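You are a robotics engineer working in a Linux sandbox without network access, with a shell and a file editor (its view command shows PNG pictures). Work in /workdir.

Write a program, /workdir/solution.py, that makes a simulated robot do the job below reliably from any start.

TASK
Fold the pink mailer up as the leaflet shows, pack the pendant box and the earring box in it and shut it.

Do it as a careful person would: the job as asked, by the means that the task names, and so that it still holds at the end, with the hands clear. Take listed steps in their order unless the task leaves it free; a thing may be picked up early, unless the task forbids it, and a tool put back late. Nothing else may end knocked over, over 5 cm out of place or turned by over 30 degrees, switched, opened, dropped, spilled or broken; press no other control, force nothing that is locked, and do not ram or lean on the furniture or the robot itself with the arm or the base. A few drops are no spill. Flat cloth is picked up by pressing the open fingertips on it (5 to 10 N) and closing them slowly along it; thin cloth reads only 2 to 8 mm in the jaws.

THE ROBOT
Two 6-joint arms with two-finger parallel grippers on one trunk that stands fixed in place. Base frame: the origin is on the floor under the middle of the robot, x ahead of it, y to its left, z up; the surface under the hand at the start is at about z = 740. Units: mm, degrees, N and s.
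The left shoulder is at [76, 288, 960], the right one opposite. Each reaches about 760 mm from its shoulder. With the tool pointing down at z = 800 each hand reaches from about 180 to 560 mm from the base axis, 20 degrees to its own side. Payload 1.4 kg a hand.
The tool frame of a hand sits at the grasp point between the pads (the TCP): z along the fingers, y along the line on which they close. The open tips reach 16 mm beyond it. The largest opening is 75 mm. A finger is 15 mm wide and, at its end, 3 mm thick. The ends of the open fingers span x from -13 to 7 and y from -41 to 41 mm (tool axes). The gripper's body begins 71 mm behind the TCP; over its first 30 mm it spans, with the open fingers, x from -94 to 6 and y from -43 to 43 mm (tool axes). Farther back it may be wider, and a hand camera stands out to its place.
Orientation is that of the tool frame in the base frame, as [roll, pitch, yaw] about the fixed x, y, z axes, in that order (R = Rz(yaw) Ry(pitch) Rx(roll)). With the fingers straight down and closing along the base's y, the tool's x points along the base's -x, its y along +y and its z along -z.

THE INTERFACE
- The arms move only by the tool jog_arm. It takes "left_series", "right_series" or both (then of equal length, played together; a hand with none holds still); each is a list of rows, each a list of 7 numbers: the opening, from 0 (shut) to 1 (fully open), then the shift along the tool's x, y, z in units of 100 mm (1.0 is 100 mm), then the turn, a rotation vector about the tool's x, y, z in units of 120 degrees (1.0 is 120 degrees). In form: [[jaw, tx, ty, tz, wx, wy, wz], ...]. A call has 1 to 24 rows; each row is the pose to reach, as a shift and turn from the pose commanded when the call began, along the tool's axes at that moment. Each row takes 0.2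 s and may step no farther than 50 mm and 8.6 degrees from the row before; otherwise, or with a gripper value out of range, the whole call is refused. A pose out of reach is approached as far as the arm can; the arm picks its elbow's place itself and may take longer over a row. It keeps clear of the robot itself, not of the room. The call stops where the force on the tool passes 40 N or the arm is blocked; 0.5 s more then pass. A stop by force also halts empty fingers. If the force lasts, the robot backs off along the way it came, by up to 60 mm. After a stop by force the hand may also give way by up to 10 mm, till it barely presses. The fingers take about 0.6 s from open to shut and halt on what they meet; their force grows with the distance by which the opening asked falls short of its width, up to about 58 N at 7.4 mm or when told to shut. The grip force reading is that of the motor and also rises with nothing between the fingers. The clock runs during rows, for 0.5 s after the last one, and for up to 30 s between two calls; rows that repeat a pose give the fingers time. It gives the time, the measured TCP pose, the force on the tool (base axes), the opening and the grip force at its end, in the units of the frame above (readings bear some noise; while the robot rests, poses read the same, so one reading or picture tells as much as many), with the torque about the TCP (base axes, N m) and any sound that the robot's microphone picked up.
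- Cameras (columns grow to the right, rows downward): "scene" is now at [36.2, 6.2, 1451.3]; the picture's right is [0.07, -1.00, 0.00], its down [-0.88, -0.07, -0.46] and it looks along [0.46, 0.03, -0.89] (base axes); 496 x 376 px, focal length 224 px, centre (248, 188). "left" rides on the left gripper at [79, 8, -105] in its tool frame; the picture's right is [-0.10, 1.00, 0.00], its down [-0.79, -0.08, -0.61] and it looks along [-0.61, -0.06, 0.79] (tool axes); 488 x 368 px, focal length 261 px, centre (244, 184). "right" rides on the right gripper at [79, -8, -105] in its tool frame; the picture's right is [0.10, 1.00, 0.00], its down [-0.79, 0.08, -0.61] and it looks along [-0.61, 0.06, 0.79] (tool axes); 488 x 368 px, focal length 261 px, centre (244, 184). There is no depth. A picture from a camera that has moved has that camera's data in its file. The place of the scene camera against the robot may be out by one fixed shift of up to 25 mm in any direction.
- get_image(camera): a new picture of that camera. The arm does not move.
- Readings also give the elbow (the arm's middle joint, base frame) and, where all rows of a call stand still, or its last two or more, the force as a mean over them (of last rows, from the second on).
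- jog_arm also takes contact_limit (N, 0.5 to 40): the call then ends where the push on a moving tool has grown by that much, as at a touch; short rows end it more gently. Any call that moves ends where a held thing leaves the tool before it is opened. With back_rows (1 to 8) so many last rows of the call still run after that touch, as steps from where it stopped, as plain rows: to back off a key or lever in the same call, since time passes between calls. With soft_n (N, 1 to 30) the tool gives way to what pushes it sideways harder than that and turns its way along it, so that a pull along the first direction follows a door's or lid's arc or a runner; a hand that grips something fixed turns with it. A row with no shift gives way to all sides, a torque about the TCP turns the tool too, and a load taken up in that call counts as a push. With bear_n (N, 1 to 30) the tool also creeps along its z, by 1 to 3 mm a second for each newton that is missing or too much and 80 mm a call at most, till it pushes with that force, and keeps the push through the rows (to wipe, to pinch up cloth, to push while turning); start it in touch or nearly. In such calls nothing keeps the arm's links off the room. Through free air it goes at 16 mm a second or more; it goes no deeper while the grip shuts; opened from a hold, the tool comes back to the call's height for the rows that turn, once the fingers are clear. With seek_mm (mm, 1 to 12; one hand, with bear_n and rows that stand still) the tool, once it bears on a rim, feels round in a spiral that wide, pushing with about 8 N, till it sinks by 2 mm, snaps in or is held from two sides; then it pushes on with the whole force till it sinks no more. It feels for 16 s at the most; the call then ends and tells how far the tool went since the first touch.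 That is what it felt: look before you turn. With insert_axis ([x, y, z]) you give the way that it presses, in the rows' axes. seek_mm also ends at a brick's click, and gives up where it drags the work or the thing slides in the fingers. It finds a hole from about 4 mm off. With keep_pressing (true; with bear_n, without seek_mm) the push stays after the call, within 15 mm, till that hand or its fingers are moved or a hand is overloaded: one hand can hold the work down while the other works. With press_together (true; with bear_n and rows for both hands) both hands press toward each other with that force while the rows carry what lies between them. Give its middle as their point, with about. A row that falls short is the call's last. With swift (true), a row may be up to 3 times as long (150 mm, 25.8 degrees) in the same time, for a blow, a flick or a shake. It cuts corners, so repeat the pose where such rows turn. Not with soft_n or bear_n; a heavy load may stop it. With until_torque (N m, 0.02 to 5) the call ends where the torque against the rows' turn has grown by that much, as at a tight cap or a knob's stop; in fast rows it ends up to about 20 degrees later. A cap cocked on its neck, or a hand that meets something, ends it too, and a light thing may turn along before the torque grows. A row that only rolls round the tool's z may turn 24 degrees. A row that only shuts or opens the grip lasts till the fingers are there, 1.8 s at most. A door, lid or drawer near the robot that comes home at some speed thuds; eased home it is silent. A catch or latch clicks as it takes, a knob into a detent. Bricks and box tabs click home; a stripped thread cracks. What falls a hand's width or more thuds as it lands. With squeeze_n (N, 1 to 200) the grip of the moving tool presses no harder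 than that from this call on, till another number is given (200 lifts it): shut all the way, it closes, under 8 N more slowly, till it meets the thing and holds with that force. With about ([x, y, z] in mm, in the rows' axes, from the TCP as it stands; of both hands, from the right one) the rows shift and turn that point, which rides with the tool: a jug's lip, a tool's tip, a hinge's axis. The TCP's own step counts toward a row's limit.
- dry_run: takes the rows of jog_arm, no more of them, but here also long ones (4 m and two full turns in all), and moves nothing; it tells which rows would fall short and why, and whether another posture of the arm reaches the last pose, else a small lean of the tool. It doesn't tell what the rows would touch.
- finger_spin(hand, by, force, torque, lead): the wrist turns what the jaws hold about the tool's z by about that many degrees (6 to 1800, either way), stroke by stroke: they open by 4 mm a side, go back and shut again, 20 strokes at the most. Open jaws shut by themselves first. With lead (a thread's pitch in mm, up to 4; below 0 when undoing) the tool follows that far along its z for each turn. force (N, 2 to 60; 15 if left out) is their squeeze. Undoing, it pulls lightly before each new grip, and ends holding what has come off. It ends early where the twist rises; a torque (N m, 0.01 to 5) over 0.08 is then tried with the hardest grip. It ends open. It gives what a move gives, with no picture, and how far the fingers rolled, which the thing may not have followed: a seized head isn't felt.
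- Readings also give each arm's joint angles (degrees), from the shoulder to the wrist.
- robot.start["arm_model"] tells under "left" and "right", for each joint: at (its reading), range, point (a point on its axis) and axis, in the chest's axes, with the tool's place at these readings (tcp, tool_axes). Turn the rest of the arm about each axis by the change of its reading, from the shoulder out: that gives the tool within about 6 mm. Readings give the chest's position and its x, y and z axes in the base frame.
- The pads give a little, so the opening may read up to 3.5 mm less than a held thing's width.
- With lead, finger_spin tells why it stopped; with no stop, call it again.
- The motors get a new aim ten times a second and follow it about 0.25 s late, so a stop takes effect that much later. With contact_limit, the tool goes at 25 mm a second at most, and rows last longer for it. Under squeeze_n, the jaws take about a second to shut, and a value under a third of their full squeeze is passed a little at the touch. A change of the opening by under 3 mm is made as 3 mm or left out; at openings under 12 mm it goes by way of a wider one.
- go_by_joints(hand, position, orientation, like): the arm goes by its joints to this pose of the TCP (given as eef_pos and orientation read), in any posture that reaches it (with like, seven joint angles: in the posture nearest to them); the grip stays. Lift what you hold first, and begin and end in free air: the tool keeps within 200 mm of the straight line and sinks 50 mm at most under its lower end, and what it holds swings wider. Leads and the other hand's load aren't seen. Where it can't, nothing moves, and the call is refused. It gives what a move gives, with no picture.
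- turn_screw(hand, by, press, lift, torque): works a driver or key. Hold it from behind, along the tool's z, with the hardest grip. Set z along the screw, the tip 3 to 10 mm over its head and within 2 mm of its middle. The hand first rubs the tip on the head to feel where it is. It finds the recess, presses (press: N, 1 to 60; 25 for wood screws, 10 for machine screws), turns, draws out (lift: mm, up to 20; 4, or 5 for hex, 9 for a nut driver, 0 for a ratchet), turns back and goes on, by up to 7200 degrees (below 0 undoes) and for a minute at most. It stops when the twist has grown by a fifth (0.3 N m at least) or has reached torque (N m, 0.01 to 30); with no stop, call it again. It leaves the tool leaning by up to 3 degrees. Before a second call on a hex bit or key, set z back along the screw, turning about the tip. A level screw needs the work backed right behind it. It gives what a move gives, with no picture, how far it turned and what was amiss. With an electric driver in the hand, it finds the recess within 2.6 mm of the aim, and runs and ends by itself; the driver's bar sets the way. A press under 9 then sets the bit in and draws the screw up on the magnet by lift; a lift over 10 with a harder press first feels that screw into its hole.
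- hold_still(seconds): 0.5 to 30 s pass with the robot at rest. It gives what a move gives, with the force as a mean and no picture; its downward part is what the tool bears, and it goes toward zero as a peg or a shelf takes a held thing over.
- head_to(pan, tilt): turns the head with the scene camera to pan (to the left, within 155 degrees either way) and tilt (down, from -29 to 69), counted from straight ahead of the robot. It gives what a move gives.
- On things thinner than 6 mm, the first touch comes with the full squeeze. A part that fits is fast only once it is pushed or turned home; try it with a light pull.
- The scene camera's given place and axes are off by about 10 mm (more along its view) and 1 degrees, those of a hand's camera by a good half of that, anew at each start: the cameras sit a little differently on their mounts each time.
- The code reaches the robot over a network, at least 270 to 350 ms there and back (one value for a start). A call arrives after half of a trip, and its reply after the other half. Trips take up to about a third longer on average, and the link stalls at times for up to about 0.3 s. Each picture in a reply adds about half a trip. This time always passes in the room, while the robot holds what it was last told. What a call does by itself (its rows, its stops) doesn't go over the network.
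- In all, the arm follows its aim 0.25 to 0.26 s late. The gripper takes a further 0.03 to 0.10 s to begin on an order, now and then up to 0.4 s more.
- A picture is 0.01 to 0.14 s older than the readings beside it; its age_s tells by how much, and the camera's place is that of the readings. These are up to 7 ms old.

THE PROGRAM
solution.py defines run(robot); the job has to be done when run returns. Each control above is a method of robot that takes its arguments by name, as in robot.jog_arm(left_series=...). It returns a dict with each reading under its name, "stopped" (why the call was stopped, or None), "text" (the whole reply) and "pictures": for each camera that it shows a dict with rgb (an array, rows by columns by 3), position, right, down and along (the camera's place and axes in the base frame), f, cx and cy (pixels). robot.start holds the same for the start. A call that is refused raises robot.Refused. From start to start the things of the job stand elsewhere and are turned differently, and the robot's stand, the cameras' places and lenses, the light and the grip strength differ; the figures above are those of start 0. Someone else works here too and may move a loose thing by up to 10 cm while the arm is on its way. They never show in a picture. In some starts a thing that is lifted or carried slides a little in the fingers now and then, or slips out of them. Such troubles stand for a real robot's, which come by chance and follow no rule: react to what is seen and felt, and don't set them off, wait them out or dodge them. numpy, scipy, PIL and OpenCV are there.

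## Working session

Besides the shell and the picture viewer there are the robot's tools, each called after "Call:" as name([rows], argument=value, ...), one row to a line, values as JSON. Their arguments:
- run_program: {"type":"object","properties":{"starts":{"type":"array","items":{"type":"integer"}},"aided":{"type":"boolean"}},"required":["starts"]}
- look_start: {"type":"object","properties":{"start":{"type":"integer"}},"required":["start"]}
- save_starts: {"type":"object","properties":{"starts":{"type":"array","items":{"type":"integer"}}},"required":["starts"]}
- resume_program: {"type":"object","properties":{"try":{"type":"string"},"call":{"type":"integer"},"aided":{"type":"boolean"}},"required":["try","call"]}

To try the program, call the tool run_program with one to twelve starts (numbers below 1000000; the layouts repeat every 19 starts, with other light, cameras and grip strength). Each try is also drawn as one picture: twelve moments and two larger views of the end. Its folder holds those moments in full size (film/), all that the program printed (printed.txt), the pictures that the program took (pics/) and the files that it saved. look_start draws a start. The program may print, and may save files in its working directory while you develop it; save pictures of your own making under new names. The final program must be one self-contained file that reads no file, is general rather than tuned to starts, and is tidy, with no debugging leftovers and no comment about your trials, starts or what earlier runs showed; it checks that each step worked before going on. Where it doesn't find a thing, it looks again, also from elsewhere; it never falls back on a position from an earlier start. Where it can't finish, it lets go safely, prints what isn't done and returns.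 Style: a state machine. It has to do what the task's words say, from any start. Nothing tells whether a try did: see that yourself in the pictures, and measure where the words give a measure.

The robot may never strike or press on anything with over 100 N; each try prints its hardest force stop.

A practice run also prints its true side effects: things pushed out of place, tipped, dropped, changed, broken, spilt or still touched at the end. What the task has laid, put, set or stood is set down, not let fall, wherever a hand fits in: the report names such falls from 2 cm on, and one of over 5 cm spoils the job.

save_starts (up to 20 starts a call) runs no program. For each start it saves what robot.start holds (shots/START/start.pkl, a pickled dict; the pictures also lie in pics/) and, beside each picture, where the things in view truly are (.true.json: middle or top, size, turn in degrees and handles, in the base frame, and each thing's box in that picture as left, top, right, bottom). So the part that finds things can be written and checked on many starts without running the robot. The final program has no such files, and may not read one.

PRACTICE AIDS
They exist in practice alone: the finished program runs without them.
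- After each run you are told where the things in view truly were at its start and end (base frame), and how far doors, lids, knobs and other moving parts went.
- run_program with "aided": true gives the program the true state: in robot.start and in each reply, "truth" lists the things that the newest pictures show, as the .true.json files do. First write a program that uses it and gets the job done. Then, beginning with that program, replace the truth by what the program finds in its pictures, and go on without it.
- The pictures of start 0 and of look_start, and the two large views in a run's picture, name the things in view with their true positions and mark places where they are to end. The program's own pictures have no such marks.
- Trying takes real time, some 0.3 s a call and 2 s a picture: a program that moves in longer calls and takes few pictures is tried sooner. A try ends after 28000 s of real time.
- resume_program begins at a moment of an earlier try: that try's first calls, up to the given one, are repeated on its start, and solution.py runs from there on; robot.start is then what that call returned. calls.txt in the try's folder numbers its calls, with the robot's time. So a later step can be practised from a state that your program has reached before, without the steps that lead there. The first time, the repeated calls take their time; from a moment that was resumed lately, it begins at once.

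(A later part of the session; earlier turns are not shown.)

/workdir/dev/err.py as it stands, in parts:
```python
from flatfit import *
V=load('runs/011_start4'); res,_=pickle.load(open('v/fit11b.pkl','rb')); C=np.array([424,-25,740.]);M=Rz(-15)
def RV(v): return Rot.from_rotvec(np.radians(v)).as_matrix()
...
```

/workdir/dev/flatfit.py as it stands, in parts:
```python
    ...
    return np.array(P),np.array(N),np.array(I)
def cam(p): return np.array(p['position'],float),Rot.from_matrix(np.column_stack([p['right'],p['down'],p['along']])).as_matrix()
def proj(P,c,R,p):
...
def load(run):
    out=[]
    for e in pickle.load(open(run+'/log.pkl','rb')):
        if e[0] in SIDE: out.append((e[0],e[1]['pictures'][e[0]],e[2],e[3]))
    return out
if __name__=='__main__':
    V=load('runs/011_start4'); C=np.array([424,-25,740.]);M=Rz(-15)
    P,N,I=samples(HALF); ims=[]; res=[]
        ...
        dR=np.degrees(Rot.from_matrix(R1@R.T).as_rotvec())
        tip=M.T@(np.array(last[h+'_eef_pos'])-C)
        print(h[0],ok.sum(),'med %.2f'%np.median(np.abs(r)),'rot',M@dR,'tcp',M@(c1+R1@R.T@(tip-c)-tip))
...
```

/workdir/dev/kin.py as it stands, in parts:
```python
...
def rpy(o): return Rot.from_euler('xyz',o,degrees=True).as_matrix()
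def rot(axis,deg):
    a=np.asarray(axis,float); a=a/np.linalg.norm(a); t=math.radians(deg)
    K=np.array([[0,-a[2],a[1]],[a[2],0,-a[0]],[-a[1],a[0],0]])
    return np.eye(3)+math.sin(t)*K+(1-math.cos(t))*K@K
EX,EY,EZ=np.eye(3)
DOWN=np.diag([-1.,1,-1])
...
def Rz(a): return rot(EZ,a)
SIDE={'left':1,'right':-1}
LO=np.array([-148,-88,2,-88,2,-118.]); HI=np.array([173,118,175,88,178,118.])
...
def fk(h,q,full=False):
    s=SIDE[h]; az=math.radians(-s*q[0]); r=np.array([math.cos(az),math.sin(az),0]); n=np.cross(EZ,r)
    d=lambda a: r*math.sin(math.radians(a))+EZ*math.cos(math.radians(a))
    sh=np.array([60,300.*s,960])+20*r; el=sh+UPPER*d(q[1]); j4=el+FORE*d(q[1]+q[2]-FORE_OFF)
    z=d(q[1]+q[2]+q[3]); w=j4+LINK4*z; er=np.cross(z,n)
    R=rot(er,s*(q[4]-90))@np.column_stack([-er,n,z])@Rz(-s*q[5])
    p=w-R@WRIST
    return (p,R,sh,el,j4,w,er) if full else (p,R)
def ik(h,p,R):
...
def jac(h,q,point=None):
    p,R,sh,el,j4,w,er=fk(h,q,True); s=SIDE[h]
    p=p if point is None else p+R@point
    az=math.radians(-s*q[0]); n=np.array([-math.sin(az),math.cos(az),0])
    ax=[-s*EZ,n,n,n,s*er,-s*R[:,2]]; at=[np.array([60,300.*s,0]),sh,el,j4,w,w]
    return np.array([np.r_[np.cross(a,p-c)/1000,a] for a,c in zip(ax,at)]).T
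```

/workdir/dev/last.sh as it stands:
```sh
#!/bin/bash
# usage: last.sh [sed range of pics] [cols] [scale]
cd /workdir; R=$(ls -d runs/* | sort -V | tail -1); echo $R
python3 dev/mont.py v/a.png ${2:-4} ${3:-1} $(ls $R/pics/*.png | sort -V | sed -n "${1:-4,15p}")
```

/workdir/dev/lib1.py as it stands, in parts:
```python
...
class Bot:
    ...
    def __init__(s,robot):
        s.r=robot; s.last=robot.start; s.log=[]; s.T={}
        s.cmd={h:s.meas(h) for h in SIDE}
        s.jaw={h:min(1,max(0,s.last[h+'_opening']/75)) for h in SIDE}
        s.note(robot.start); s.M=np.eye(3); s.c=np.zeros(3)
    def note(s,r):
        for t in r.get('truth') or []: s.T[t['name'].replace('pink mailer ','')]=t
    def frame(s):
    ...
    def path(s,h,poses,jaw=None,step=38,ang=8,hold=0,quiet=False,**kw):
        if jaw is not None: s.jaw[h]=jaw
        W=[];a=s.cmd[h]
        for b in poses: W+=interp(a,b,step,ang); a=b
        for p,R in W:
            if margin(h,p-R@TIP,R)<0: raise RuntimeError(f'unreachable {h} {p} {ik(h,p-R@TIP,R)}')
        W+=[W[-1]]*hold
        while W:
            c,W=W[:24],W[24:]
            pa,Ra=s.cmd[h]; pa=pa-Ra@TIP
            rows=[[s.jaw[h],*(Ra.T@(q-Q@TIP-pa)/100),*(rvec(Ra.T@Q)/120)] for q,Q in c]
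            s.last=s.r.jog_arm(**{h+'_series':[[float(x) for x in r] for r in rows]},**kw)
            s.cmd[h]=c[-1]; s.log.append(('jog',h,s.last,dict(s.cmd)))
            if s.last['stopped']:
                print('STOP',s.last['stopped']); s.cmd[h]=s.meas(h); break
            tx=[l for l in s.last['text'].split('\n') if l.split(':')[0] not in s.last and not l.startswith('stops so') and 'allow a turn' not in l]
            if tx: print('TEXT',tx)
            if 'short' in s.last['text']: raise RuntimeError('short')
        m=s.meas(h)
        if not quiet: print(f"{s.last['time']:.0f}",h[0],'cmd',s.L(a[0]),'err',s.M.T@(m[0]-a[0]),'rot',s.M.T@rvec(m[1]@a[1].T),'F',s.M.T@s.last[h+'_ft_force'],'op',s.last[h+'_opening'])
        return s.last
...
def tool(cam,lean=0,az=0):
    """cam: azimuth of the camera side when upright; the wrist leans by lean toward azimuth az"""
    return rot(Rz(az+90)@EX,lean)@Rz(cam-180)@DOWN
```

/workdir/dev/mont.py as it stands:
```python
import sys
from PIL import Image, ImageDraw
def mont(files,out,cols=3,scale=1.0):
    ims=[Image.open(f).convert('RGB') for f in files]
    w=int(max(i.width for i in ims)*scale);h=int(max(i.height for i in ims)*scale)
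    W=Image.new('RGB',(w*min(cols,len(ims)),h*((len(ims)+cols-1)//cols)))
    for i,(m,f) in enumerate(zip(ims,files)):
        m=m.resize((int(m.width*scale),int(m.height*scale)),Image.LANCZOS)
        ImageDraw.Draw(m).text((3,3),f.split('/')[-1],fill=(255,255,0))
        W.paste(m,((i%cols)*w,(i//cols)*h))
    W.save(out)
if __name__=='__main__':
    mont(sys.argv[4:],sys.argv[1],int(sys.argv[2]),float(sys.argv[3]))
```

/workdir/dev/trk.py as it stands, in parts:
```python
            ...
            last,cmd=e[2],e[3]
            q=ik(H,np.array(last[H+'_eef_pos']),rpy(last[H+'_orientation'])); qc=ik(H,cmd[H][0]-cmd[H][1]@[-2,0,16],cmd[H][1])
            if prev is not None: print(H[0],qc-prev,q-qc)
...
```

```bash
cd /workdir && cat > dev/lib2.py <<'E'
import pickle, time
np.set_printoptions(precision=1,suppress=True,linewidth=200)
TIP=np.array([-2.,0,16])
TABLE=740.
def rvec(R): return np.degrees(Rot.from_matrix(R).as_rotvec())
def rmat(v): return Rot.from_rotvec(np.radians(v)).as_matrix()
def interp(a,b,step=40,ang=8):
    rv=rvec(a[1].T@b[1])
    n=int(max(1,np.ceil(np.linalg.norm(b[0]-a[0])/step-1e-6),np.ceil(np.linalg.norm(rv)/ang-1e-6)))
    return [(a[0]+(b[0]-a[0])*k/n,a[1]@rmat(rv*k/n)) for k in range(1,n+1)]
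def grav(h,q):
    p,R,sh,el,j4,w,er=fk(h,q,True); s=SIDE[h]; az=math.radians(-s*q[0]); n=np.array([-math.sin(az),math.cos(az),0])
    ax=[-s*EZ,n,n,n,s*er,-s*R[:,2]]; at=[sh,sh,el,j4,w,w]
    m=np.array([1.3,.9,.45,.4,.55]); c=np.array([(sh+el)/2,(el+j4)/2,(j4+w)/2,w+R[:,2]*30,w+R[:,2]*90+R[:,0]*10])
    out=np.zeros(6)
    for j in range(1,6):
        d=m[j-1:]@(c[j-1:]-at[j])*9.81/1000; out[j]=-d[1]*ax[j][0]+d[0]*ax[j][1]
    return out
STIFF=np.radians([80,80,80,10,10,10.])
PLAY=np.array([.15,.42,.35,.28,.25,.28])
FLEX=np.array([.07,.07,.07,.8,.8,.8])
PIVOT=np.array([400.,0,TABLE])
class Arm:
    def __init__(s,h,start):
        s.h=h; s.x=np.zeros(20); s.read(start); s.cmd=s.q.copy(); s.aim=s.q.copy(); s.dir=np.zeros(6); s.bias=np.zeros(6)
        s.jaw=min(1,max(0,start[h+'_opening']/75)); s.force=np.zeros(3); s.point=TIP
        if h in start.get('pictures',{}): s.set_mount(start['pictures'][h])
        s.goal=s.pose()
    def set_mount(s,p):
        t,T=fk(s.h,s.q); s.mc=T.T@(np.array(p['position'])-t); s.mR=T.T@Rot.from_matrix(np.column_stack([p['right'],p['down'],p['along']])).as_matrix()
    def read(s,r):
        s.q=ik(s.h,np.array(r[s.h+'_eef_pos'],float),rpy(r[s.h+'_orientation'])); s.opening=r[s.h+'_opening']
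    def tcp(s,q,x=None,tau=0):
        x=s.x if x is None else x
        t,T=fk(s.h,q+x[:6]+FLEX*(1+np.repeat(x[18:20],3))*(grav(s.h,q)+tau)); B=rmat(x[15:18])
        return PIVOT+B@(t-PIVOT)+x[12:15],B@T
    def pose(s,q=None):
        t,T=s.tcp(s.q if q is None else q); return t+T@TIP,T
    def camera(s,q=None,x=None):
        x=s.x if x is None else x
        t,T=s.tcp(s.q if q is None else q,x); return t+T@(s.mc+x[6:9]),T@rmat(x[9:12])@s.mR
    def joints(s,p,R):
        B=rmat(s.x[15:18]); q=ik(s.h,PIVOT+B.T@(p-R@TIP-PIVOT-s.x[12:15]),B.T@R)
        if q is None: return None
        q=q-s.x[:6]; return q-FLEX*(1+np.repeat(s.x[18:20],3))*grav(s.h,q)
    def load(s):
        """force that the tip exerts, from the lag of the joints"""
        tau=(s.cmd-s.q-PLAY*s.dir-s.bias)*STIFF; w=1/(PLAY*STIFF)
        return np.linalg.lstsq(jac(s.h,s.q,s.point)[:3].T*w[:,None],tau*w,rcond=None)[0]
class Bot:
    def __init__(s,robot):
        s.r=robot; s.last=robot.start; s.log=[]; s.T={}
        s.a={h:Arm(h,robot.start) for h in SIDE}
        s.note(robot.start); s.M=np.eye(3); s.c=np.zeros(3)
    def note(s,r):
        for t in r.get('truth') or []: s.T[t['name'].replace('pink mailer ','')]=t
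    def frame(s):
        m=s.T['pink mailer']; s.M=Rz(m['yaw']+90); s.c=np.array([*m['centre'][:2],TABLE])
    def W(s,p,R): return s.c+s.M@np.array(p,float), s.M@R
    def L(s,p): return s.M.T@(p-s.c)
    def send(s,Q,**kw):
        """Q: hand -> list of (joint command, jaw)"""
        n=max(len(v) for v in Q.values()); Q={h:v+[v[-1]]*(n-len(v)) for h,v in Q.items()}
        P={h:[] for h in Q}; prev={h:(s.a[h].cmd,s.a[h].jaw) for h in Q}
        for k in range(n):
            m=1
            for h in Q:
                a,b=fk(h,prev[h][0]),fk(h,Q[h][k][0])
                m=max(m,int(np.linalg.norm(a[0]-b[0])/46)+1,int(np.linalg.norm(rvec(a[1].T@b[1]))/8.2)+1)
            for h in Q:
                P[h]+=[(prev[h][0]+(Q[h][k][0]-prev[h][0])*(i+1)/m,Q[h][k][1]) for i in range(m)]; prev[h]=Q[h][k]
        n=len(P[h])
        for i in range(0,n,24):
            args={}
            for h in P:
                p0,R0=fk(h,s.a[h].cmd); rows=[]
                for q,jaw in P[h][i:i+24]:
                    p,R=fk(h,q); rows.append([float(v) for v in (jaw,*(R0.T@(p-p0)/100),*(rvec(R0.T@R)/120))])
                args[h+'_series']=rows; s.a[h].cmd=q; s.a[h].jaw=jaw
            s.last=s.r.jog_arm(**args,**kw)
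            for a in s.a.values(): a.read(s.last)
            s.log.append(('jog',{h:(a.q,a.cmd,a.aim,a.dir.copy(),a.bias.copy(),a.opening) for h,a in s.a.items()},s.last['time']))
            tx=[l for l in s.last['text'].split('\n') if l.split(':')[0] not in s.last and not l.startswith('stops so') and 'allow a turn' not in l]
            if tx: print('TEXT',tx)
            if s.last['stopped']:
                print('STOP',s.last['stopped'])
                for a in s.a.values(): a.cmd=a.q.copy(); a.aim=a.q.copy(); a.goal=a.pose(); a.force=np.zeros(3)
                return False
            if 'short' in s.last['text']: raise RuntimeError('short')
        return True
    def rows(s,h,qs,jaw=None,force=None):
        a=s.a[h]; f0=a.force; f1=f0 if force is None else s.M@np.array(force,float); out=[]; j0=a.jaw
        for k,q in enumerate(qs):
            if q is None or (q<LO+1).any() or (q>HI-1).any(): raise RuntimeError(f'unreachable {h} {q}')
            a.dir=np.clip(a.dir+(q-a.aim)/.1,-1,1); a.aim=q; t=(k+1)/len(qs)
            tau=jac(h,q,a.point)[:3].T@(f0+(f1-f0)*t)
            out.append((q+PLAY*a.dir+a.bias+tau*(1/STIFF+FLEX),j0 if jaw is None else jaw[0]+(jaw[1]-jaw[0])*t if isinstance(jaw,tuple) else jaw))
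        a.force=f1
        return out
    def plan(s,h,poses,step=30,ang=7,jaw=None,force=None,n=None):
        a=s.a[h]; W=[]
        for p,R in poses:
            b=s.W(p,s.M.T@a.goal[1] if R is None else R); W+=interp(a.goal,b,step,ang); a.goal=b
        if n: W+=[W[-1]]*(n-len(W))
        return s.rows(h,[a.joints(*w) for w in W],jaw,force)
    def path(s,h,poses,step=30,ang=7,jaw=None,force=None,n=None,quiet=False,fine=False,**kw):
        ok=s.send({h:s.plan(h,poses,step,ang,jaw,force,n)},**kw)
        if fine and ok: s.settle(h)
        if not quiet: s.show(h)
        return ok
    def go(s,h,p,R=None,**kw): return s.path(h,[(p,R)],**kw)
    def press(s,h,force,n=4,**kw):
        ok=s.send({h:s.rows(h,[s.a[h].aim]*n,force=force)},**kw); s.show(h); return ok
    def grip(s,h,jaw,n=1,**kw):
        ok=s.send({h:[(s.a[h].cmd,jaw)]*n},**kw); return ok
    def fly(s,h,p,R,jaw=None,fine=False,quiet=False):
        a=s.a[h]; a.goal=s.W(p,R); q0=a.aim; q1=a.joints(*a.goal)
        if q1 is None: raise RuntimeError(f'unreachable {h} {p}')
        n=int(np.abs(q1-q0).max()/5)+2; t=(np.arange(n)+1)/n; t=t*t*(3-2*t)*.5+t*.5
        ok=s.send({h:s.rows(h,[q0+(q1-q0)*k for k in t],jaw,[0,0,0])})
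        if fine and ok: s.settle(h)
        if not quiet: s.show(h)
    def settle(s,h,tol=.6):
        a=s.a[h]
        for k in range(5):
            if np.linalg.norm(a.pose()[0]-a.goal[0])<tol: break
            e=a.aim-a.q; use=np.abs(e)>.04
            a.bias=a.bias+e*use*.9; a.dir=np.where(use,np.clip(a.dir+np.sign(e)*1.5,-1,1),a.dir)
            s.send({h:s.rows(h,[a.aim])})
        s.nset=k
    def show(s,h):
        a=s.a[h]; p,R=a.pose()
        print(f"{s.last['time']:.0f}",h[0],'aim',s.L(a.goal[0]),'err',s.M.T@(p-a.goal[0]),'rot',s.M.T@rvec(R@a.goal[1].T),'load',s.M.T@a.load(),'F',s.M.T@s.last[h+'_ft_force'],'op',a.opening,getattr(s,'nset','')); s.nset=''
    def pic(s,c,show=None):
        r=s.r.get_image(camera=c); s.note(r)
        s.log.append((c,r['pictures'][c],{h:(a.q,a.opening) for h,a in s.a.items()},r.get('truth'),s.last['time']))
        if show is not None:
            now={t['name'].replace('pink mailer ',''):t for t in r.get('truth') or []}
            print('   truth',{k:t['now'] for k,t in now.items() if 'now' in t and (abs(t['now'])>.5 or k in show)},*[(s.L(np.array(t['centre'])),t['yaw'],t['tilt']) for k,t in now.items() if k=='pink mailer'])
        return r
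    def save(s): pickle.dump(s.log,open('log.pkl','wb'))
def tool(cam,lean=0,az=0):
    """cam: azimuth of the camera side when upright; the wrist leans by lean toward azimuth az"""
    return rot(Rz(az+90)@EX,lean)@Rz(cam-180)@DOWN
E
cat > dev/cal4.py <<'E'
from flatfit import *
exec(open('dev/lib2.py').read())
np.set_printoptions(precision=2,suppress=True,linewidth=200)
V=load('runs/011_start4'); res,_=pickle.load(open('v/fit11b.pkl','rb')); C=np.array([424,-25,740.]);M=Rz(-15)
st=pickle.load(open('shots/4/start.pkl','rb'))
SIG=np.r_[[2]*6,[6]*3,[.6]*3,[15]*3,[1.5]*3,.5,.5]
out={}
for H in SIDE:
    a=Arm(H,st); D=[(ik(h,np.array(last[h+'_eef_pos']),rpy(last[h+'_orientation'])),M@c1+C,M@R1) for (h,p,last,cmd),(c1,R1) in zip(V,res) if h==H]
    def resid(x):
        o=[]
        for q,c1,R1 in D:
            c,R=a.camera(q,x); v=np.array([0,0,140.]); o.append(np.r_[c1+R1@v-c-R@v,rvec(R1@R.T)*4])
        return np.array(o)
    x=least_squares(lambda x:np.r_[resid(x).ravel()/.5,x/SIG],np.zeros(20),loss='soft_l1').x
    print(H,a.mc,x,resid(x).std(0)); out[H]=[round(float(v),3) for v in x]
    print(a.mR)
open('dev/c4.py','w').write('CAL='+repr(out)+'\n')
E
PYTHONPATH=dev python3 dev/cal4.py; cat dev/c4.py
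```

```text
Traceback (most recent call last):
  File "/workdir/dev/cal4.py", line 1, in <module>
    from flatfit import *
  File "/workdir/dev/flatfit.py", line 1, in <module>
    import pickle,numpy as np,cv2,sys
ModuleNotFoundError: No module named 'cv2'
cat: dev/c4.py: No such file or directory
```

```bash
cd /workdir && cat > dev/e2.py <<'E'
def run(robot):
    b=Bot(robot); b.frame()
    for h in SIDE: b.a[h].x=np.array(CAL[h]); b.a[h].goal=b.a[h].pose()
    try: exp(b)
    finally: b.save()
def at(p,R,y=0): return np.array(p,float)-R@[0,y,0],R
def exp(b):
    L,Rr='left','right'
    R=tool(180,35,90); print(R[:,1]); w=15
    b.fly(L,*at([0,240,30],R,w),jaw=.4,fine=True)
    b.fly(Rr,[0,20,30],tool(180,15,-90),jaw=0,fine=True)
    for z in (8,5,3,1,-1,-3,-6): b.go(Rr,[0,20,z])
    b.go(Rr,[0,20,3]); b.press(Rr,[0,0,-20]); b.pic(Rr)
    for z in (8,5,3,1,-1,-3,-6): b.go(L,*at([0,240,z],R,w))
    b.go(L,*at([0,230,5],R,w),fine=True); b.pic(L,[])
    b.go(L,*at([0,224,2],R,w),fine=True); b.pic(L,[])
    b.go(L,*at([0,219,1.5],R,w),step=2); b.pic(L,[])
    b.a[L].point=TIP+[0,w,0]
    b.press(L,[0,-8,0]); b.pic(L,[])
    for th in (2,4,6,9,12,16,20,25,30):
        t=math.radians(th)
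        b.go(L,*at([0,88+131*math.cos(t),1.5+131*math.sin(t)],R,w),step=2,force=[0,-8*math.cos(t),1-8*math.sin(t)]); b.pic(L,[])
    b.pic('scene',[])
E
cat > dev/mk.sh <<'E'
#!/bin/bash
cd /workdir; cat dev/kin.py dev/lib2.py dev/c4.py dev/$1.py > solution.py; python3 -m py_compile solution.py
E
chmod +x dev/mk.sh; dev/mk.sh e2
```

```text
(no output)
```

Call:
run_program(starts=[4], aided=true)

```text
start 4: the program ran to its end; ended at 75 s after 66 calls; force stops 0; side effects: mailer is still touched; picture: runs/012_start4/film.png
truly, at the start (base frame, mm): pink mailer middle [424.0, -25.0, 741.0], turned -105.0 degrees; pendant box middle [517.0, -282.0, 757.0], turned -56.0 degrees; pink mailer inside top [428.0, -26.0, 743.0], turned -105.0 degrees; earring box middle [430.0, -341.0, 757.0], turned -56.0 degrees; pink mailer left inner wall middle [472.0, 158.0, 741.0], turned to 0.0 degrees (shut 90.0, open 0.0); pink mailer left front ear middle [370.0, 101.0, 741.0], turned to -0.0 degrees (shut 90.0, open 0.0); pink mailer left wall top middle [463.0, 125.0, 741.0], turned to 0.0 degrees (shut 90.0, open 0.0); pink mailer left outer wall middle [454.0, 91.0, 741.0], turned to -0.0 degrees (shut 90.0, open 0.0); order board middle [476.0, -310.0, 744.0], turned -56.0 degrees; pink mailer right inner wall middle [376.0, -208.0, 741.0], turned to 0.0 degrees (shut 90.0, open 0.0); pink mailer right wall top middle [384.0, -175.0, 741.0], turned to 0.0 degrees (shut 90.0, open 0.0); pink mailer front wall middle [341.0, -3.0, 741.0], turned to 0.0 degrees (shut 90.0, open 0.0)
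truly, at the end (base frame, mm): pink mailer middle [422.0, -32.0, 741.0], turned -104.0 degrees; pink mailer inside top [426.0, -33.0, 743.0], turned -104.0 degrees; earring box middle [430.0, -341.0, 757.0], turned -56.0 degrees; pink mailer left inner wall middle [469.0, 151.0, 742.0], turned to 0.0 degrees (shut 90.0, open 0.0); pink mailer left wall top middle [461.0, 118.0, 742.0], turned to -0.0 degrees (shut 90.0, open 0.0); pink mailer front wall middle [340.0, -11.0, 742.0], turned to 0.2 degrees (shut 90.0, open 0.0); pink mailer back wall middle [505.0, -53.0, 741.0], turned to 0.0 degrees (shut 90.0, open 0.0); pink mailer left outer wall middle [452.0, 84.0, 741.0], turned to 0.0 degrees (shut 90.0, open 0.0); pink mailer left front ear middle [368.0, 94.0, 742.0], turned to 0.0 degrees (shut 90.0, open 0.0); pink mailer left back ear middle [531.0, 52.0, 742.0], turned to 0.0 degrees (shut 90.0, open 0.0); pink mailer right outer wall middle [393.0, -149.0, 742.0], turned to 0.0 degrees (shut 90.0, open 0.0); pink mailer right front ear middle [314.0, -117.0, 742.0], turned to 0.0 degrees (shut 90.0, open 0.0); pink mailer right back ear middle [477.0, -158.0, 742.0], turned to 0.0 degrees (shut 90.0, open 0.0); pink mailer right wall top middle [384.0, -182.0, 742.0], turned to -0.1 degrees (shut 90.0, open 0.0); pink mailer lid middle [587.0, -74.0, 742.0], turned to -0.0 degrees (shut 90.0, open 0.0); pink mailer left lid wing middle [612.0, 23.0, 742.0], turned to 0.0 degrees (shut 90.0, open 0.0)
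truly, parts that move: pink mailer left inner wall turns from 90 (shut) to 0 (open) degrees: 0 at the start, 0 to 0 on the way, 0 at the end; pink mailer left front ear turns from 90 (shut) to 0 (open) degrees: -0 at the start, -0 to -0 on the way, 0 at the end; pink mailer left wall top turns from 90 (shut) to 0 (open) degrees: 0 at the start, -0.1 to 0 on the way, -0 at the end; pink mailer left outer wall turns from 90 (shut) to 0 (open) degrees: -0 at the start, -0 to 0.5 on the way, 0 at the end; pink mailer right inner wall turns from 90 (shut) to 0 (open) degrees: 0 at the start, 0 to 0 on the way, 0 at the end; pink mailer right wall top turns from 90 (shut) to 0 (open) degrees: 0 at the start, -0.1 to 0 on the way, -0.1 at the end; pink mailer front wall turns from 90 (shut) to 0 (open) degrees: 0 at the start, 0 to 0.2 on the way, 0.2 at the end; pink mailer left back ear turns from 90 (shut) to 0 (open) degrees: 0 at the start, 0 to 0 on the way, 0 at the end
m [ -0.  227.7   5.6] err [-3.5 -2.5  5.7] rot [-0.5  0.8 -0.5] load [ 1.1  0.2 -0.7] F [-3.5 -0.4  2.8] op 30.3 
37 l aim [ -0.  227.7   2.6] err [-3.4 -2.3  8.5] rot [-0.5  0.7 -0.5] load [ 1.2 -0.  -1.2] F [-3.8 -0.9  4.5] op 29.9 
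43 l aim [  0.  217.7  13.6] err [ 2.1  0.2 -0.1] rot [ 0.2 -0.3 -0. ] load [-0.1  0.1  0.2] F [ 3.1  0.5 -2.1] op 30.3 4
   truth {} (array([0., 0., 1.]), -105.0, 0)
50 l aim [ -0.  211.7  10.6] err [ 0.6 -1.   1. ] rot [ 0.  -0.1 -0. ] load [-0.   0.3  0.3] F [0.3 0.5 1.9] op 30.3 4
   truth {} (array([0., 0., 1.]), -105.0, 0)
52 l aim [  0.  206.7  10.1] err [1.1 2.7 1.8] rot [ 0.2 -0.5  0.6] load [-0.7 -0.8 -0.8] F [4.3 3.5 2.2] op 30.3 
   truth {} (array([0., 0., 1.]), -105.0, 0)
54 l aim [  0.  206.7  10.1] err [-1.7 -9.7  4.2] rot [-1.4  0.4  0. ] load [-0.2 -6.9  1.1] F [1.2 8.1 1. ] op 30.6 
   truth {} (array([ 0.6, -6.1,  1. ]), -104.0, 0)
56 l aim [  0.  206.6  14.7] err [ -5.2 -10.8   0.4] rot [-1.6  1.3  0.1] load [ 0.1 -6.6  2.3] F [-1.2  7.3 -0.3] op 30.6 
   truth {} (array([ 0.8, -7. ,  1. ]), -104.0, 0)
58 l aim [  0.  206.4  19.2] err [-11.7 -44.   11.2] rot [-7.3  3.4 -0.8] load [0.9 0.9 3. ] F [-0.7 -0.4 -0.5] op 30.3 
   truth {} (array([-0.1, -7.3,  1. ]), -104.0, 0)
60 l aim [ -0.  206.   23.8] err [-10.9 -46.   10.8] rot [-7.6  3.9 -0.5] load [1.1 1.3 2.5] F [-3.2 -0.1 -0.8] op 30.3 
   truth {} (array([-0.1, -7.3,  1. ]), -104.0, 0)
62 l aim [  0.  205.1  30.6] err [ -9.8 -45.5  10.2] rot [-7.6  3.5 -0.6] load [0.8 1.3 2.2] F [ 2.7  0.9 -1.3] op 30.3 
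   truth {} (array([-0.1, -7.3,  1. ]), -104.0, 0)
64 l aim [  0.  203.9  37.3] err [ -9.2 -44.    7.6] rot [-7.5  3.3 -0.6] load [0.5 1.1 1.8] F [ 1.6  0.2 -0.5] op 30.3 
   truth {} (array([-0.1, -7.3,  1. ]), -104.0, 0)
66 l aim [ -0.  201.6  46.2] err [ -8.9 -42.5   6.5] rot [-7.5  3.1 -0.6] load [0.3 1.  1. ] F [ 7.3  2.3 -2.5] op 30.3 
   truth {} (array([-0.1, -7.3,  1. ]), -104.0, 0)
69 l aim [ -0.  198.8  54.9] err [-10.  -41.4   2.8] rot [-7.3  3.5 -0.5] load [0.3 1.1 0.8] F [-0.1 -0.1 -0.6] op 30.3 
   truth {} (array([-0.1, -7.3,  1. ]), -104.0, 0)
71 l aim [ -0.  194.4  65.5] err [ -9.9 -38.6   0. ] rot [-6.6  3.2 -0.5] load [-0.   1.   0.9] F [ 2.4  0.6 -1.2] op 30.3 
   truth {} (array([-0.1, -7.3,  1. ]), -104.0, 0)
74 l aim [  0.  189.2  75.6] err [ -8.7 -34.4  -2.3] rot [-5.9  3.  -0.7] load [0.1 0.5 0.2] F [ 7.4  3.2 -2.2] op 30.3 
   truth {} (array([-0.1, -7.3,  1. ]), -104.0, 0)
   truth {} (array([-0.1, -7.3,  1. ]), -104.0, 0)
```

```bash
cd /workdir && head -22 runs/012_start4/printed.txt; dev/last.sh 4,11p 4 1
```

```text
[-0.   0.8 -0.6]
9 l aim [ -0.  227.7  38.6] err [ 0.3 -1.4  0.4] rot [-0.1 -0.  -0.2] load [0.2 0.4 0.2] F [ 5.9  3.1 -1.3] op 30.3 4
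19 r aim [ 0. 20. 30.] err [ 0.1 -0.2  0.2] rot [-0.  -0.   0.1] load [-0.   0.1 -0.1] F [-2.5 -1.6 -0.4] op 0.0 4
20 r aim [ 0. 20.  8.] err [ 1.3 -0.1  1.2] rot [-0.1 -0.1  0.1] load [-0.   0.5 -0.6] F [0.6 0.3 0.6] op 0.0 
21 r aim [ 0. 20.  5.] err [1.3 0.2 1.2] rot [-0.1 -0.1  0.2] load [ 0.   0.5 -0.6] F [ 1.2 -0.1  1.1] op 0.0 
22 r aim [ 0. 20.  3.] err [1.7 0.3 0.5] rot [-0.  -0.1  0.1] load [-0.1  0.4 -0.6] F [0.  0.3 1.3] op 0.0 
23 r aim [ 0. 20.  1.] err [1.7 0.1 1.7] rot [-0.  -0.1  0.1] load [-0.   0.6 -0.9] F [0.9 0.4 2. ] op 0.0 
24 r aim [ 0. 20. -1.] err [1.4 0.3 3.6] rot [-0.  -0.1  0.2] load [ 0.1  0.9 -1.3] F [ 0.5 -0.4  1.6] op 0.0 
25 r aim [ 0. 20. -3.] err [1.  0.7 5.3] rot [-0.  -0.1  0.2] load [ 0.2  1.  -1.5] F [-0.  -0.7  3.5] op 0.0 
26 r aim [ 0. 20. -6.] err [1.1 0.6 8. ] rot [ 0.1 -0.   0.2] load [ 0.3  1.5 -2.6] F [-1.  -1.7  5.5] op 0.0 
27 r aim [ 0. 20.  3.] err [1.6 1.5 3.8] rot [ 0.  -0.   0.4] load [ 0.3  1.  -1.5] F [-0.8 -0.6 -2.1] op 0.0 
29 r aim [ 0. 20.  3.] err [ 0.8 -6.3 -4.9] rot [-1.9  0.1  0.3] load [ -0.1   0.5 -21.8] F [ 0.6  2.1 16.5] op 0.0 
31 l aim [ -0.  227.7  16.6] err [-4.3 -1.7 -1.3] rot [-0.5  0.8 -0.4] load [0.5 0.3 0.1] F [-8.6 -2.6  0.6] op 30.3 
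32 l aim [ -0.  227.7  13.6] err [-4.  -2.7 -1.4] rot [-0.5  0.7 -0.5] load [0.5 0.7 0.5] F [-2.7 -0.1  0.3] op 30.3 
33 l aim [ -0.  227.7  11.6] err [-4.  -2.6  0.5] rot [-0.5  0.7 -0.5] load [0.6 0.5 0.2] F [-4.2 -0.2  2.3] op 30.3 
34 l aim [ -0.  227.7   9.6] err [-3.9 -2.6  2.4] rot [-0.5  0.7 -0.5] load [ 0.7  0.4 -0.1] F [-3.6 -0.6  1.8] op 30.3 
35 l aim [ -0.  227.7   7.6] err [-3.8 -2.5  4.2] rot [-0.5  0.7 -0.5] load [ 0.8  0.3 -0.4] F [-4.  -1.1  3.1] op 30.3 
36 l aim [ -0.  227.7   5.6] err [-3.5 -2.5  5.7] rot [-0.5  0.8 -0.5] load [ 1.1  0.2 -0.7] F [-3.5 -0.4  2.8] op 30.3 
37 l aim [ -0.  227.7   2.6] err [-3.4 -2.3  8.5] rot [-0.5  0.7 -0.5] load [ 1.2 -0.  -1.2] F [-3.8 -0.9  4.5] op 29.9 
43 l aim [  0.  217.7  13.6] err [ 2.1  0.2 -0.1] rot [ 0.2 -0.3 -0. ] load [-0.1  0.1  0.2] F [ 3.1  0.5 -2.1] op 30.3 4
   truth {} (array([0., 0., 1.]), -105.0, 0)
50 l aim [ -0.  211.7  10.6] err [ 0.6 -1.   1. ] rot [ 0.  -0.1 -0. ] load [-0.   0.3  0.3] F [0.3 0.5 1.9] op 30.3 4
runs/012_start4
```

View /workdir/v/a.png

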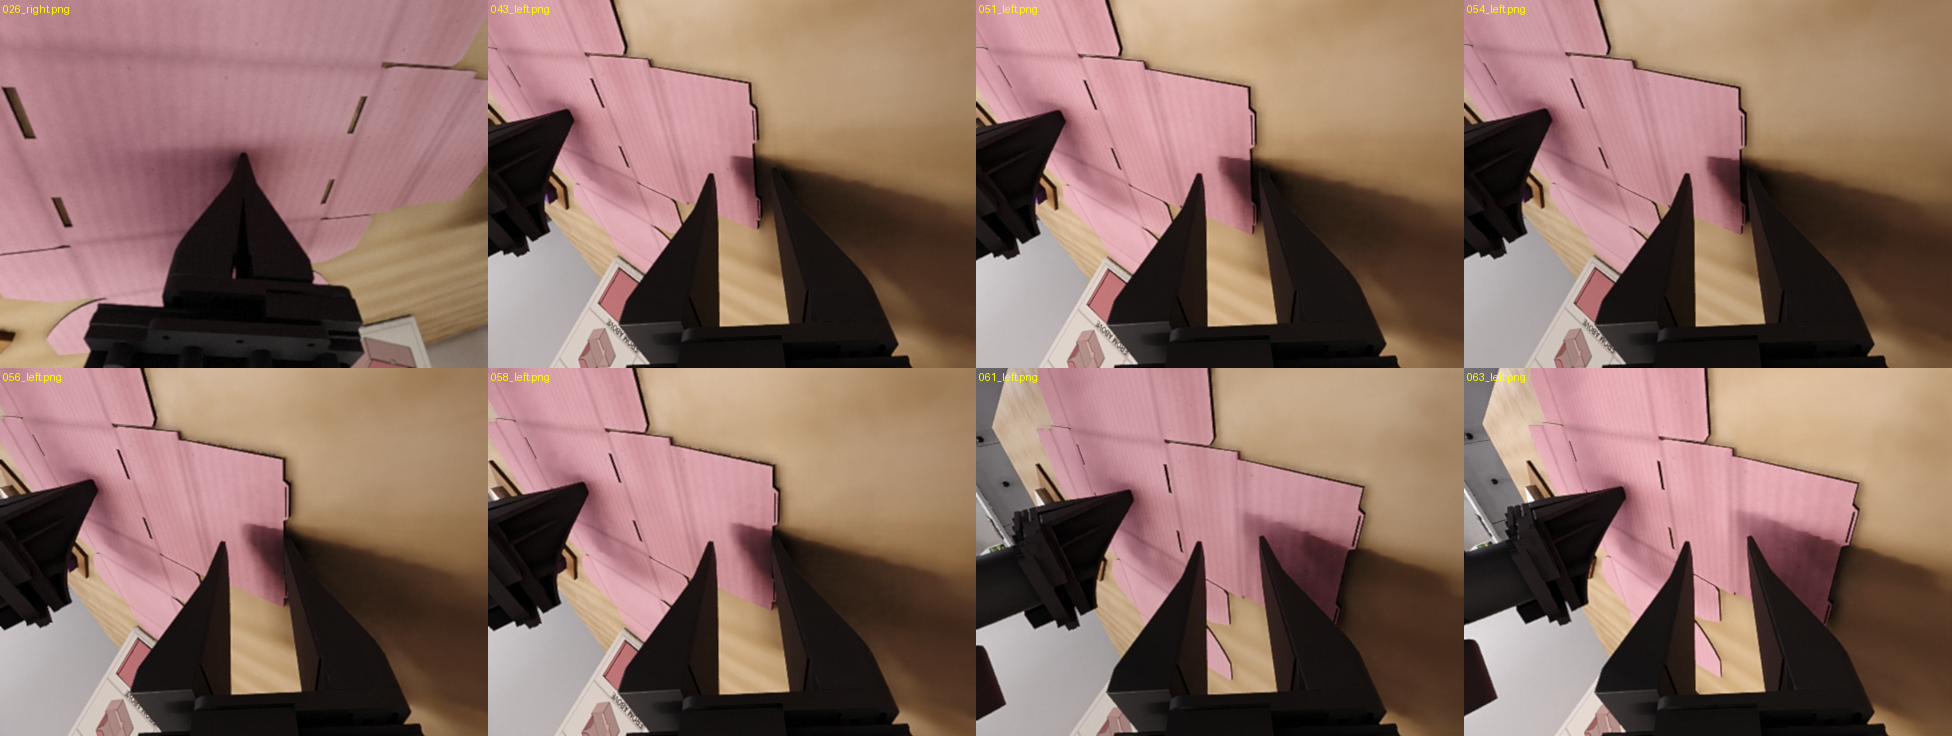

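```bash
cd /workdir && cat > dev/e2.py <<'E'
def run(robot):
    b=Bot(robot); b.frame()
    for h in SIDE: b.a[h].x=np.array(CAL[h]); b.a[h].goal=b.a[h].pose()
    b.a['left'].x[14]-=1.7; b.a['right'].x[14]+=1.2
    try: exp(b)
    finally: b.save()
def at(p,R,y=0): return np.array(p,float)-R@[0,y,0],R
def both(b,A,**kw):
    ok=b.send(A,**kw)
    return ok
def exp(b):
    L,Rr='left','right'
    b.fly(Rr,[0,0,30],tool(180,15,-90),jaw=0)
    b.go(Rr,[0,0,3],fine=True); b.press(Rr,[0,0,-24])
    for lean in (0,12):
        R=tool(180,lean,90); w=0; b.a[L].point=TIP
        b.fly(L,*at([0,235,30],R,w),jaw=0,fine=True)
        b.go(L,*at([0,228,3],R,w),fine=True)
        b.go(L,*at([0,225,0],R,w),step=2,force=[0,0,-1.5]); b.pic(L,[])
        b.go(L,*at([0,222,0],R,w),step=2,force=[0,-3,-1.5]); b.pic(L,[])
        b.send({L:b.rows(L,[b.a[L].aim]*4,force=[0,-7,-1]),Rr:b.rows(Rr,[b.a[Rr].aim]*4,force=[0,3,-24])}); b.show(L); b.pic(L,[])
        for th in (1,2,4,6,9,12,16,20,25,30):
            t=math.radians(th)
            b.go(L,*at([0,91+131*math.cos(t),131*math.sin(t)],R,w),step=2,force=[0,-7*math.cos(t),-7*math.sin(t)]); b.pic(L,[])
            if b.L(b.a[L].pose()[0]-b.a[L].goal[0]+b.c)[1]<-25: break
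        b.send({L:b.rows(L,[b.a[L].aim]*4,force=[0,0,0]),Rr:b.rows(Rr,[b.a[Rr].aim]*4,force=[0,0,-24])})
        b.go(L,[0,240,90]); b.pic(L,[])
        if b.T['left outer wall']['now']>3: break
E
dev/mk.sh e2
```

```text
(no output)
```

Call:
run_program(starts=[4], aided=true)

```text
start 4: the program ran to its end; ended at 97 s after 85 calls; force stops 0; side effects: mailer is still touched; picture: runs/013_start4/film.png
truly, at the start (base frame, mm): pink mailer middle [424.0, -25.0, 741.0], turned -105.0 degrees; pendant box middle [517.0, -282.0, 757.0], turned -56.0 degrees; pink mailer inside top [428.0, -26.0, 743.0], turned -105.0 degrees; earring box middle [430.0, -341.0, 757.0], turned -56.0 degrees; pink mailer left inner wall middle [472.0, 158.0, 741.0], turned to 0.0 degrees (shut 90.0, open 0.0); pink mailer left front ear middle [370.0, 101.0, 741.0], turned to -0.0 degrees (shut 90.0, open 0.0); pink mailer left wall top middle [463.0, 125.0, 741.0], turned to 0.0 degrees (shut 90.0, open 0.0); pink mailer left outer wall middle [454.0, 91.0, 741.0], turned to -0.0 degrees (shut 90.0, open 0.0); order board middle [476.0, -310.0, 744.0], turned -56.0 degrees; pink mailer right inner wall middle [376.0, -208.0, 741.0], turned to 0.0 degrees (shut 90.0, open 0.0); pink mailer right wall top middle [384.0, -175.0, 741.0], turned to 0.0 degrees (shut 90.0, open 0.0); pink mailer front wall middle [341.0, -3.0, 741.0], turned to 0.0 degrees (shut 90.0, open 0.0)
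truly, at the end (base frame, mm): pink mailer middle [424.0, -25.0, 741.0], turned -105.0 degrees; pink mailer inside top [428.0, -26.0, 743.0], turned -105.0 degrees; pink mailer front wall middle [342.0, -4.0, 742.0], turned to 0.0 degrees (shut 90.0, open 0.0); pink mailer back wall middle [507.0, -47.0, 741.0], turned to 0.0 degrees (shut 90.0, open 0.0); pink mailer left inner wall middle [471.0, 155.0, 756.0], turned to 4.6 degrees (shut 90.0, open 0.0); pink mailer right outer wall middle [394.0, -141.0, 742.0], turned to 0.0 degrees (shut 90.0, open 0.0); pink mailer left outer wall middle [455.0, 91.0, 741.0], turned to 0.0 degrees (shut 90.0, open 0.0); pink mailer right front ear middle [315.0, -109.0, 742.0], turned to 0.0 degrees (shut 90.0, open 0.0); pink mailer left wall top middle [463.0, 124.0, 743.0], turned to 18.7 degrees (shut 90.0, open 0.0); pink mailer right back ear middle [478.0, -152.0, 741.0], turned to 0.0 degrees (shut 90.0, open 0.0); pink mailer left front ear middle [370.0, 101.0, 742.0], turned to 0.0 degrees (shut 90.0, open 0.0); pink mailer left back ear middle [533.0, 59.0, 742.0], turned to 0.0 degrees (shut 90.0, open 0.0); pink mailer right wall top middle [385.0, -175.0, 742.0], turned to -0.0 degrees (shut 90.0, open 0.0); pink mailer lid middle [588.0, -68.0, 742.0], turned to -0.0 degrees (shut 90.0, open 0.0); pink mailer right inner wall middle [376.0, -208.0, 742.0], turned to -0.0 degrees (shut 90.0, open 0.0); pink mailer right lid wing middle [563.0, -165.0, 741.0], turned to -0.0 degrees (shut 90.0, open 0.0)
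truly, parts that move: pink mailer left inner wall turns from 90 (shut) to 0 (open) degrees: 0 at the start, -1.5 to 17.2 on the way, 4.6 at the end; pink mailer left front ear turns from 90 (shut) to 0 (open) degrees: -0 at the start, -0 to -0 on the way, 0 at the end; pink mailer left wall top turns from 90 (shut) to 0 (open) degrees: 0 at the start, 0 to 44.4 on the way, 18.7 at the end; pink mailer left outer wall turns from 90 (shut) to 0 (open) degrees: -0 at the start, -0 to 3.7 on the way, 0 at the end; pink mailer right inner wall turns from 90 (shut) to 0 (open) degrees: 0 at the start, 0 to 0 on the way, -0 at the end; pink mailer right wall top turns from 90 (shut) to 0 (open) degrees: 0 at the start, 0 to 0 on the way, -0 at the end; pink mailer front wall turns from 90 (shut) to 0 (open) degrees: 0 at the start, 0 to 0 on the way, 0 at the end; pink mailer back wall turns from 90 (shut) to 0 (open) degrees: -0 at the start, -0 to -0 on the way, 0 at the end
] F [3.7 8.  1.9] op 0.0 
   truth {'left inner wall': -1.5, 'left wall top': 2.1} (array([0., 0., 1.]), -105.0, 0)
73 l aim [  0.  222.    2.3] err [ 1.2 -5.2  0.8] rot [-1.1 -0.2  0.1] load [-0.2 -6.9 -0.3] F [-0.2  6.8 -1.7] op 0.0 
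   truth {'left inner wall': -0.9, 'left wall top': 3.1} (array([0., 0., 1.]), -105.0, 0)
75 l aim [  0.  221.9   4.6] err [ 1.3 -5.5  1.3] rot [-1.1 -0.1  0.1] load [-0.1 -7.  -0.6] F [-5.6  6.2 -0.4] op 0.0 
   truth {'left inner wall': 0.6, 'left wall top': 4.5} (array([0., 0., 1.]), -105.0, 0)
77 l aim [ -0.  221.7   9.1] err [ 1.4 -5.3  0.5] rot [-1.2 -0.1  0.1] load [-0.1 -6.9 -0.9] F [-0.   6.7 -1.1] op 0.0 
   truth {'left inner wall': 2.1, 'left wall top': 6.1} (array([0., 0., 1.]), -105.0, 0)
78 l aim [  0.  221.3  13.7] err [ 1.2 -5.6  0.2] rot [-1.2 -0.1 -0. ] load [-0.1 -6.8 -0.9] F [ 0.   6.1 -0.4] op 0.0 
   truth {'left inner wall': 3.8, 'left wall top': 7.9} (array([0., 0., 1.]), -105.0, 0)
81 l aim [ -0.  220.4  20.5] err [ 1.4 -6.  -1.3] rot [-1.4 -0.1 -0. ] load [-0.2 -6.6 -1.1] F [-0.1  5.8 -1. ] op 0.0 
   truth {'left inner wall': 6.4, 'left wall top': 10.5} (array([0., 0., 1.]), -105.0, 0)
83 l aim [ -0.  219.1  27.2] err [ 1.3 -8.1  0.4] rot [-1.5 -0.1 -0. ] load [-0.1 -6.3 -1.4] F [-4.1  7.  -0.8] op 0.0 
   truth {'left inner wall': 10.5, 'left wall top': 14.6} (array([0., 0., 1.]), -105.0, 0)
85 l aim [  0.  216.9  36.1] err [ 1.5 -8.5 -0.7] rot [-1.8 -0.1 -0. ] load [-0.2 -6.  -1.9] F [-0.   5.5 -0.4] op 0.0 
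   truth {'left inner wall': 13.0, 'left wall top': 17.4, 'left outer wall': 1.2} (array([0., 0., 1.]), -105.0, 0)
88 l aim [ -0.  214.1  44.8] err [  1.4 -13.1  -0.3] rot [-1.9  0.1 -0.2] load [-0.  -5.1 -1.4] F [-2.2  5.5  2. ] op 0.0 
   truth {'left inner wall': 16.4, 'left wall top': 27.0} (array([0., 0., 1.]), -105.0, 0)
90 l aim [  0.  209.7  55.4] err [ -0.3 -16.9  -1.8] rot [-3.2  0.2 -0.3] load [-0.4 -4.  -2. ] F [2.3 3.6 0.3] op 0.0 
   truth {'left inner wall': 17.1, 'left wall top': 35.4, 'left outer wall': 1.7} (array([0., 0., 1.]), -105.0, 0)
93 l aim [ -0.  204.4  65.5] err [ -0.1 -21.8  -3.7] rot [-3.6  0.3 -0.6] load [-0.3 -2.7 -0.9] F [2.5 2.5 1. ] op 0.0 
   truth {'left inner wall': 17.2, 'left wall top': 44.4, 'left outer wall': 3.2} (array([0., 0., 1.]), -105.0, 0)
96 l aim [  0. 240.  90.] err [ 0.4  0.5 -0.6] rot [-0.1 -0.3 -0. ] load [-0.3  0.   0.2] F [-7.6 -0.6 -1.1] op 0.0 
   truth {'left inner wall': 4.6, 'left wall top': 18.7} (array([0., 0., 1.]), -105.0, 0)
```

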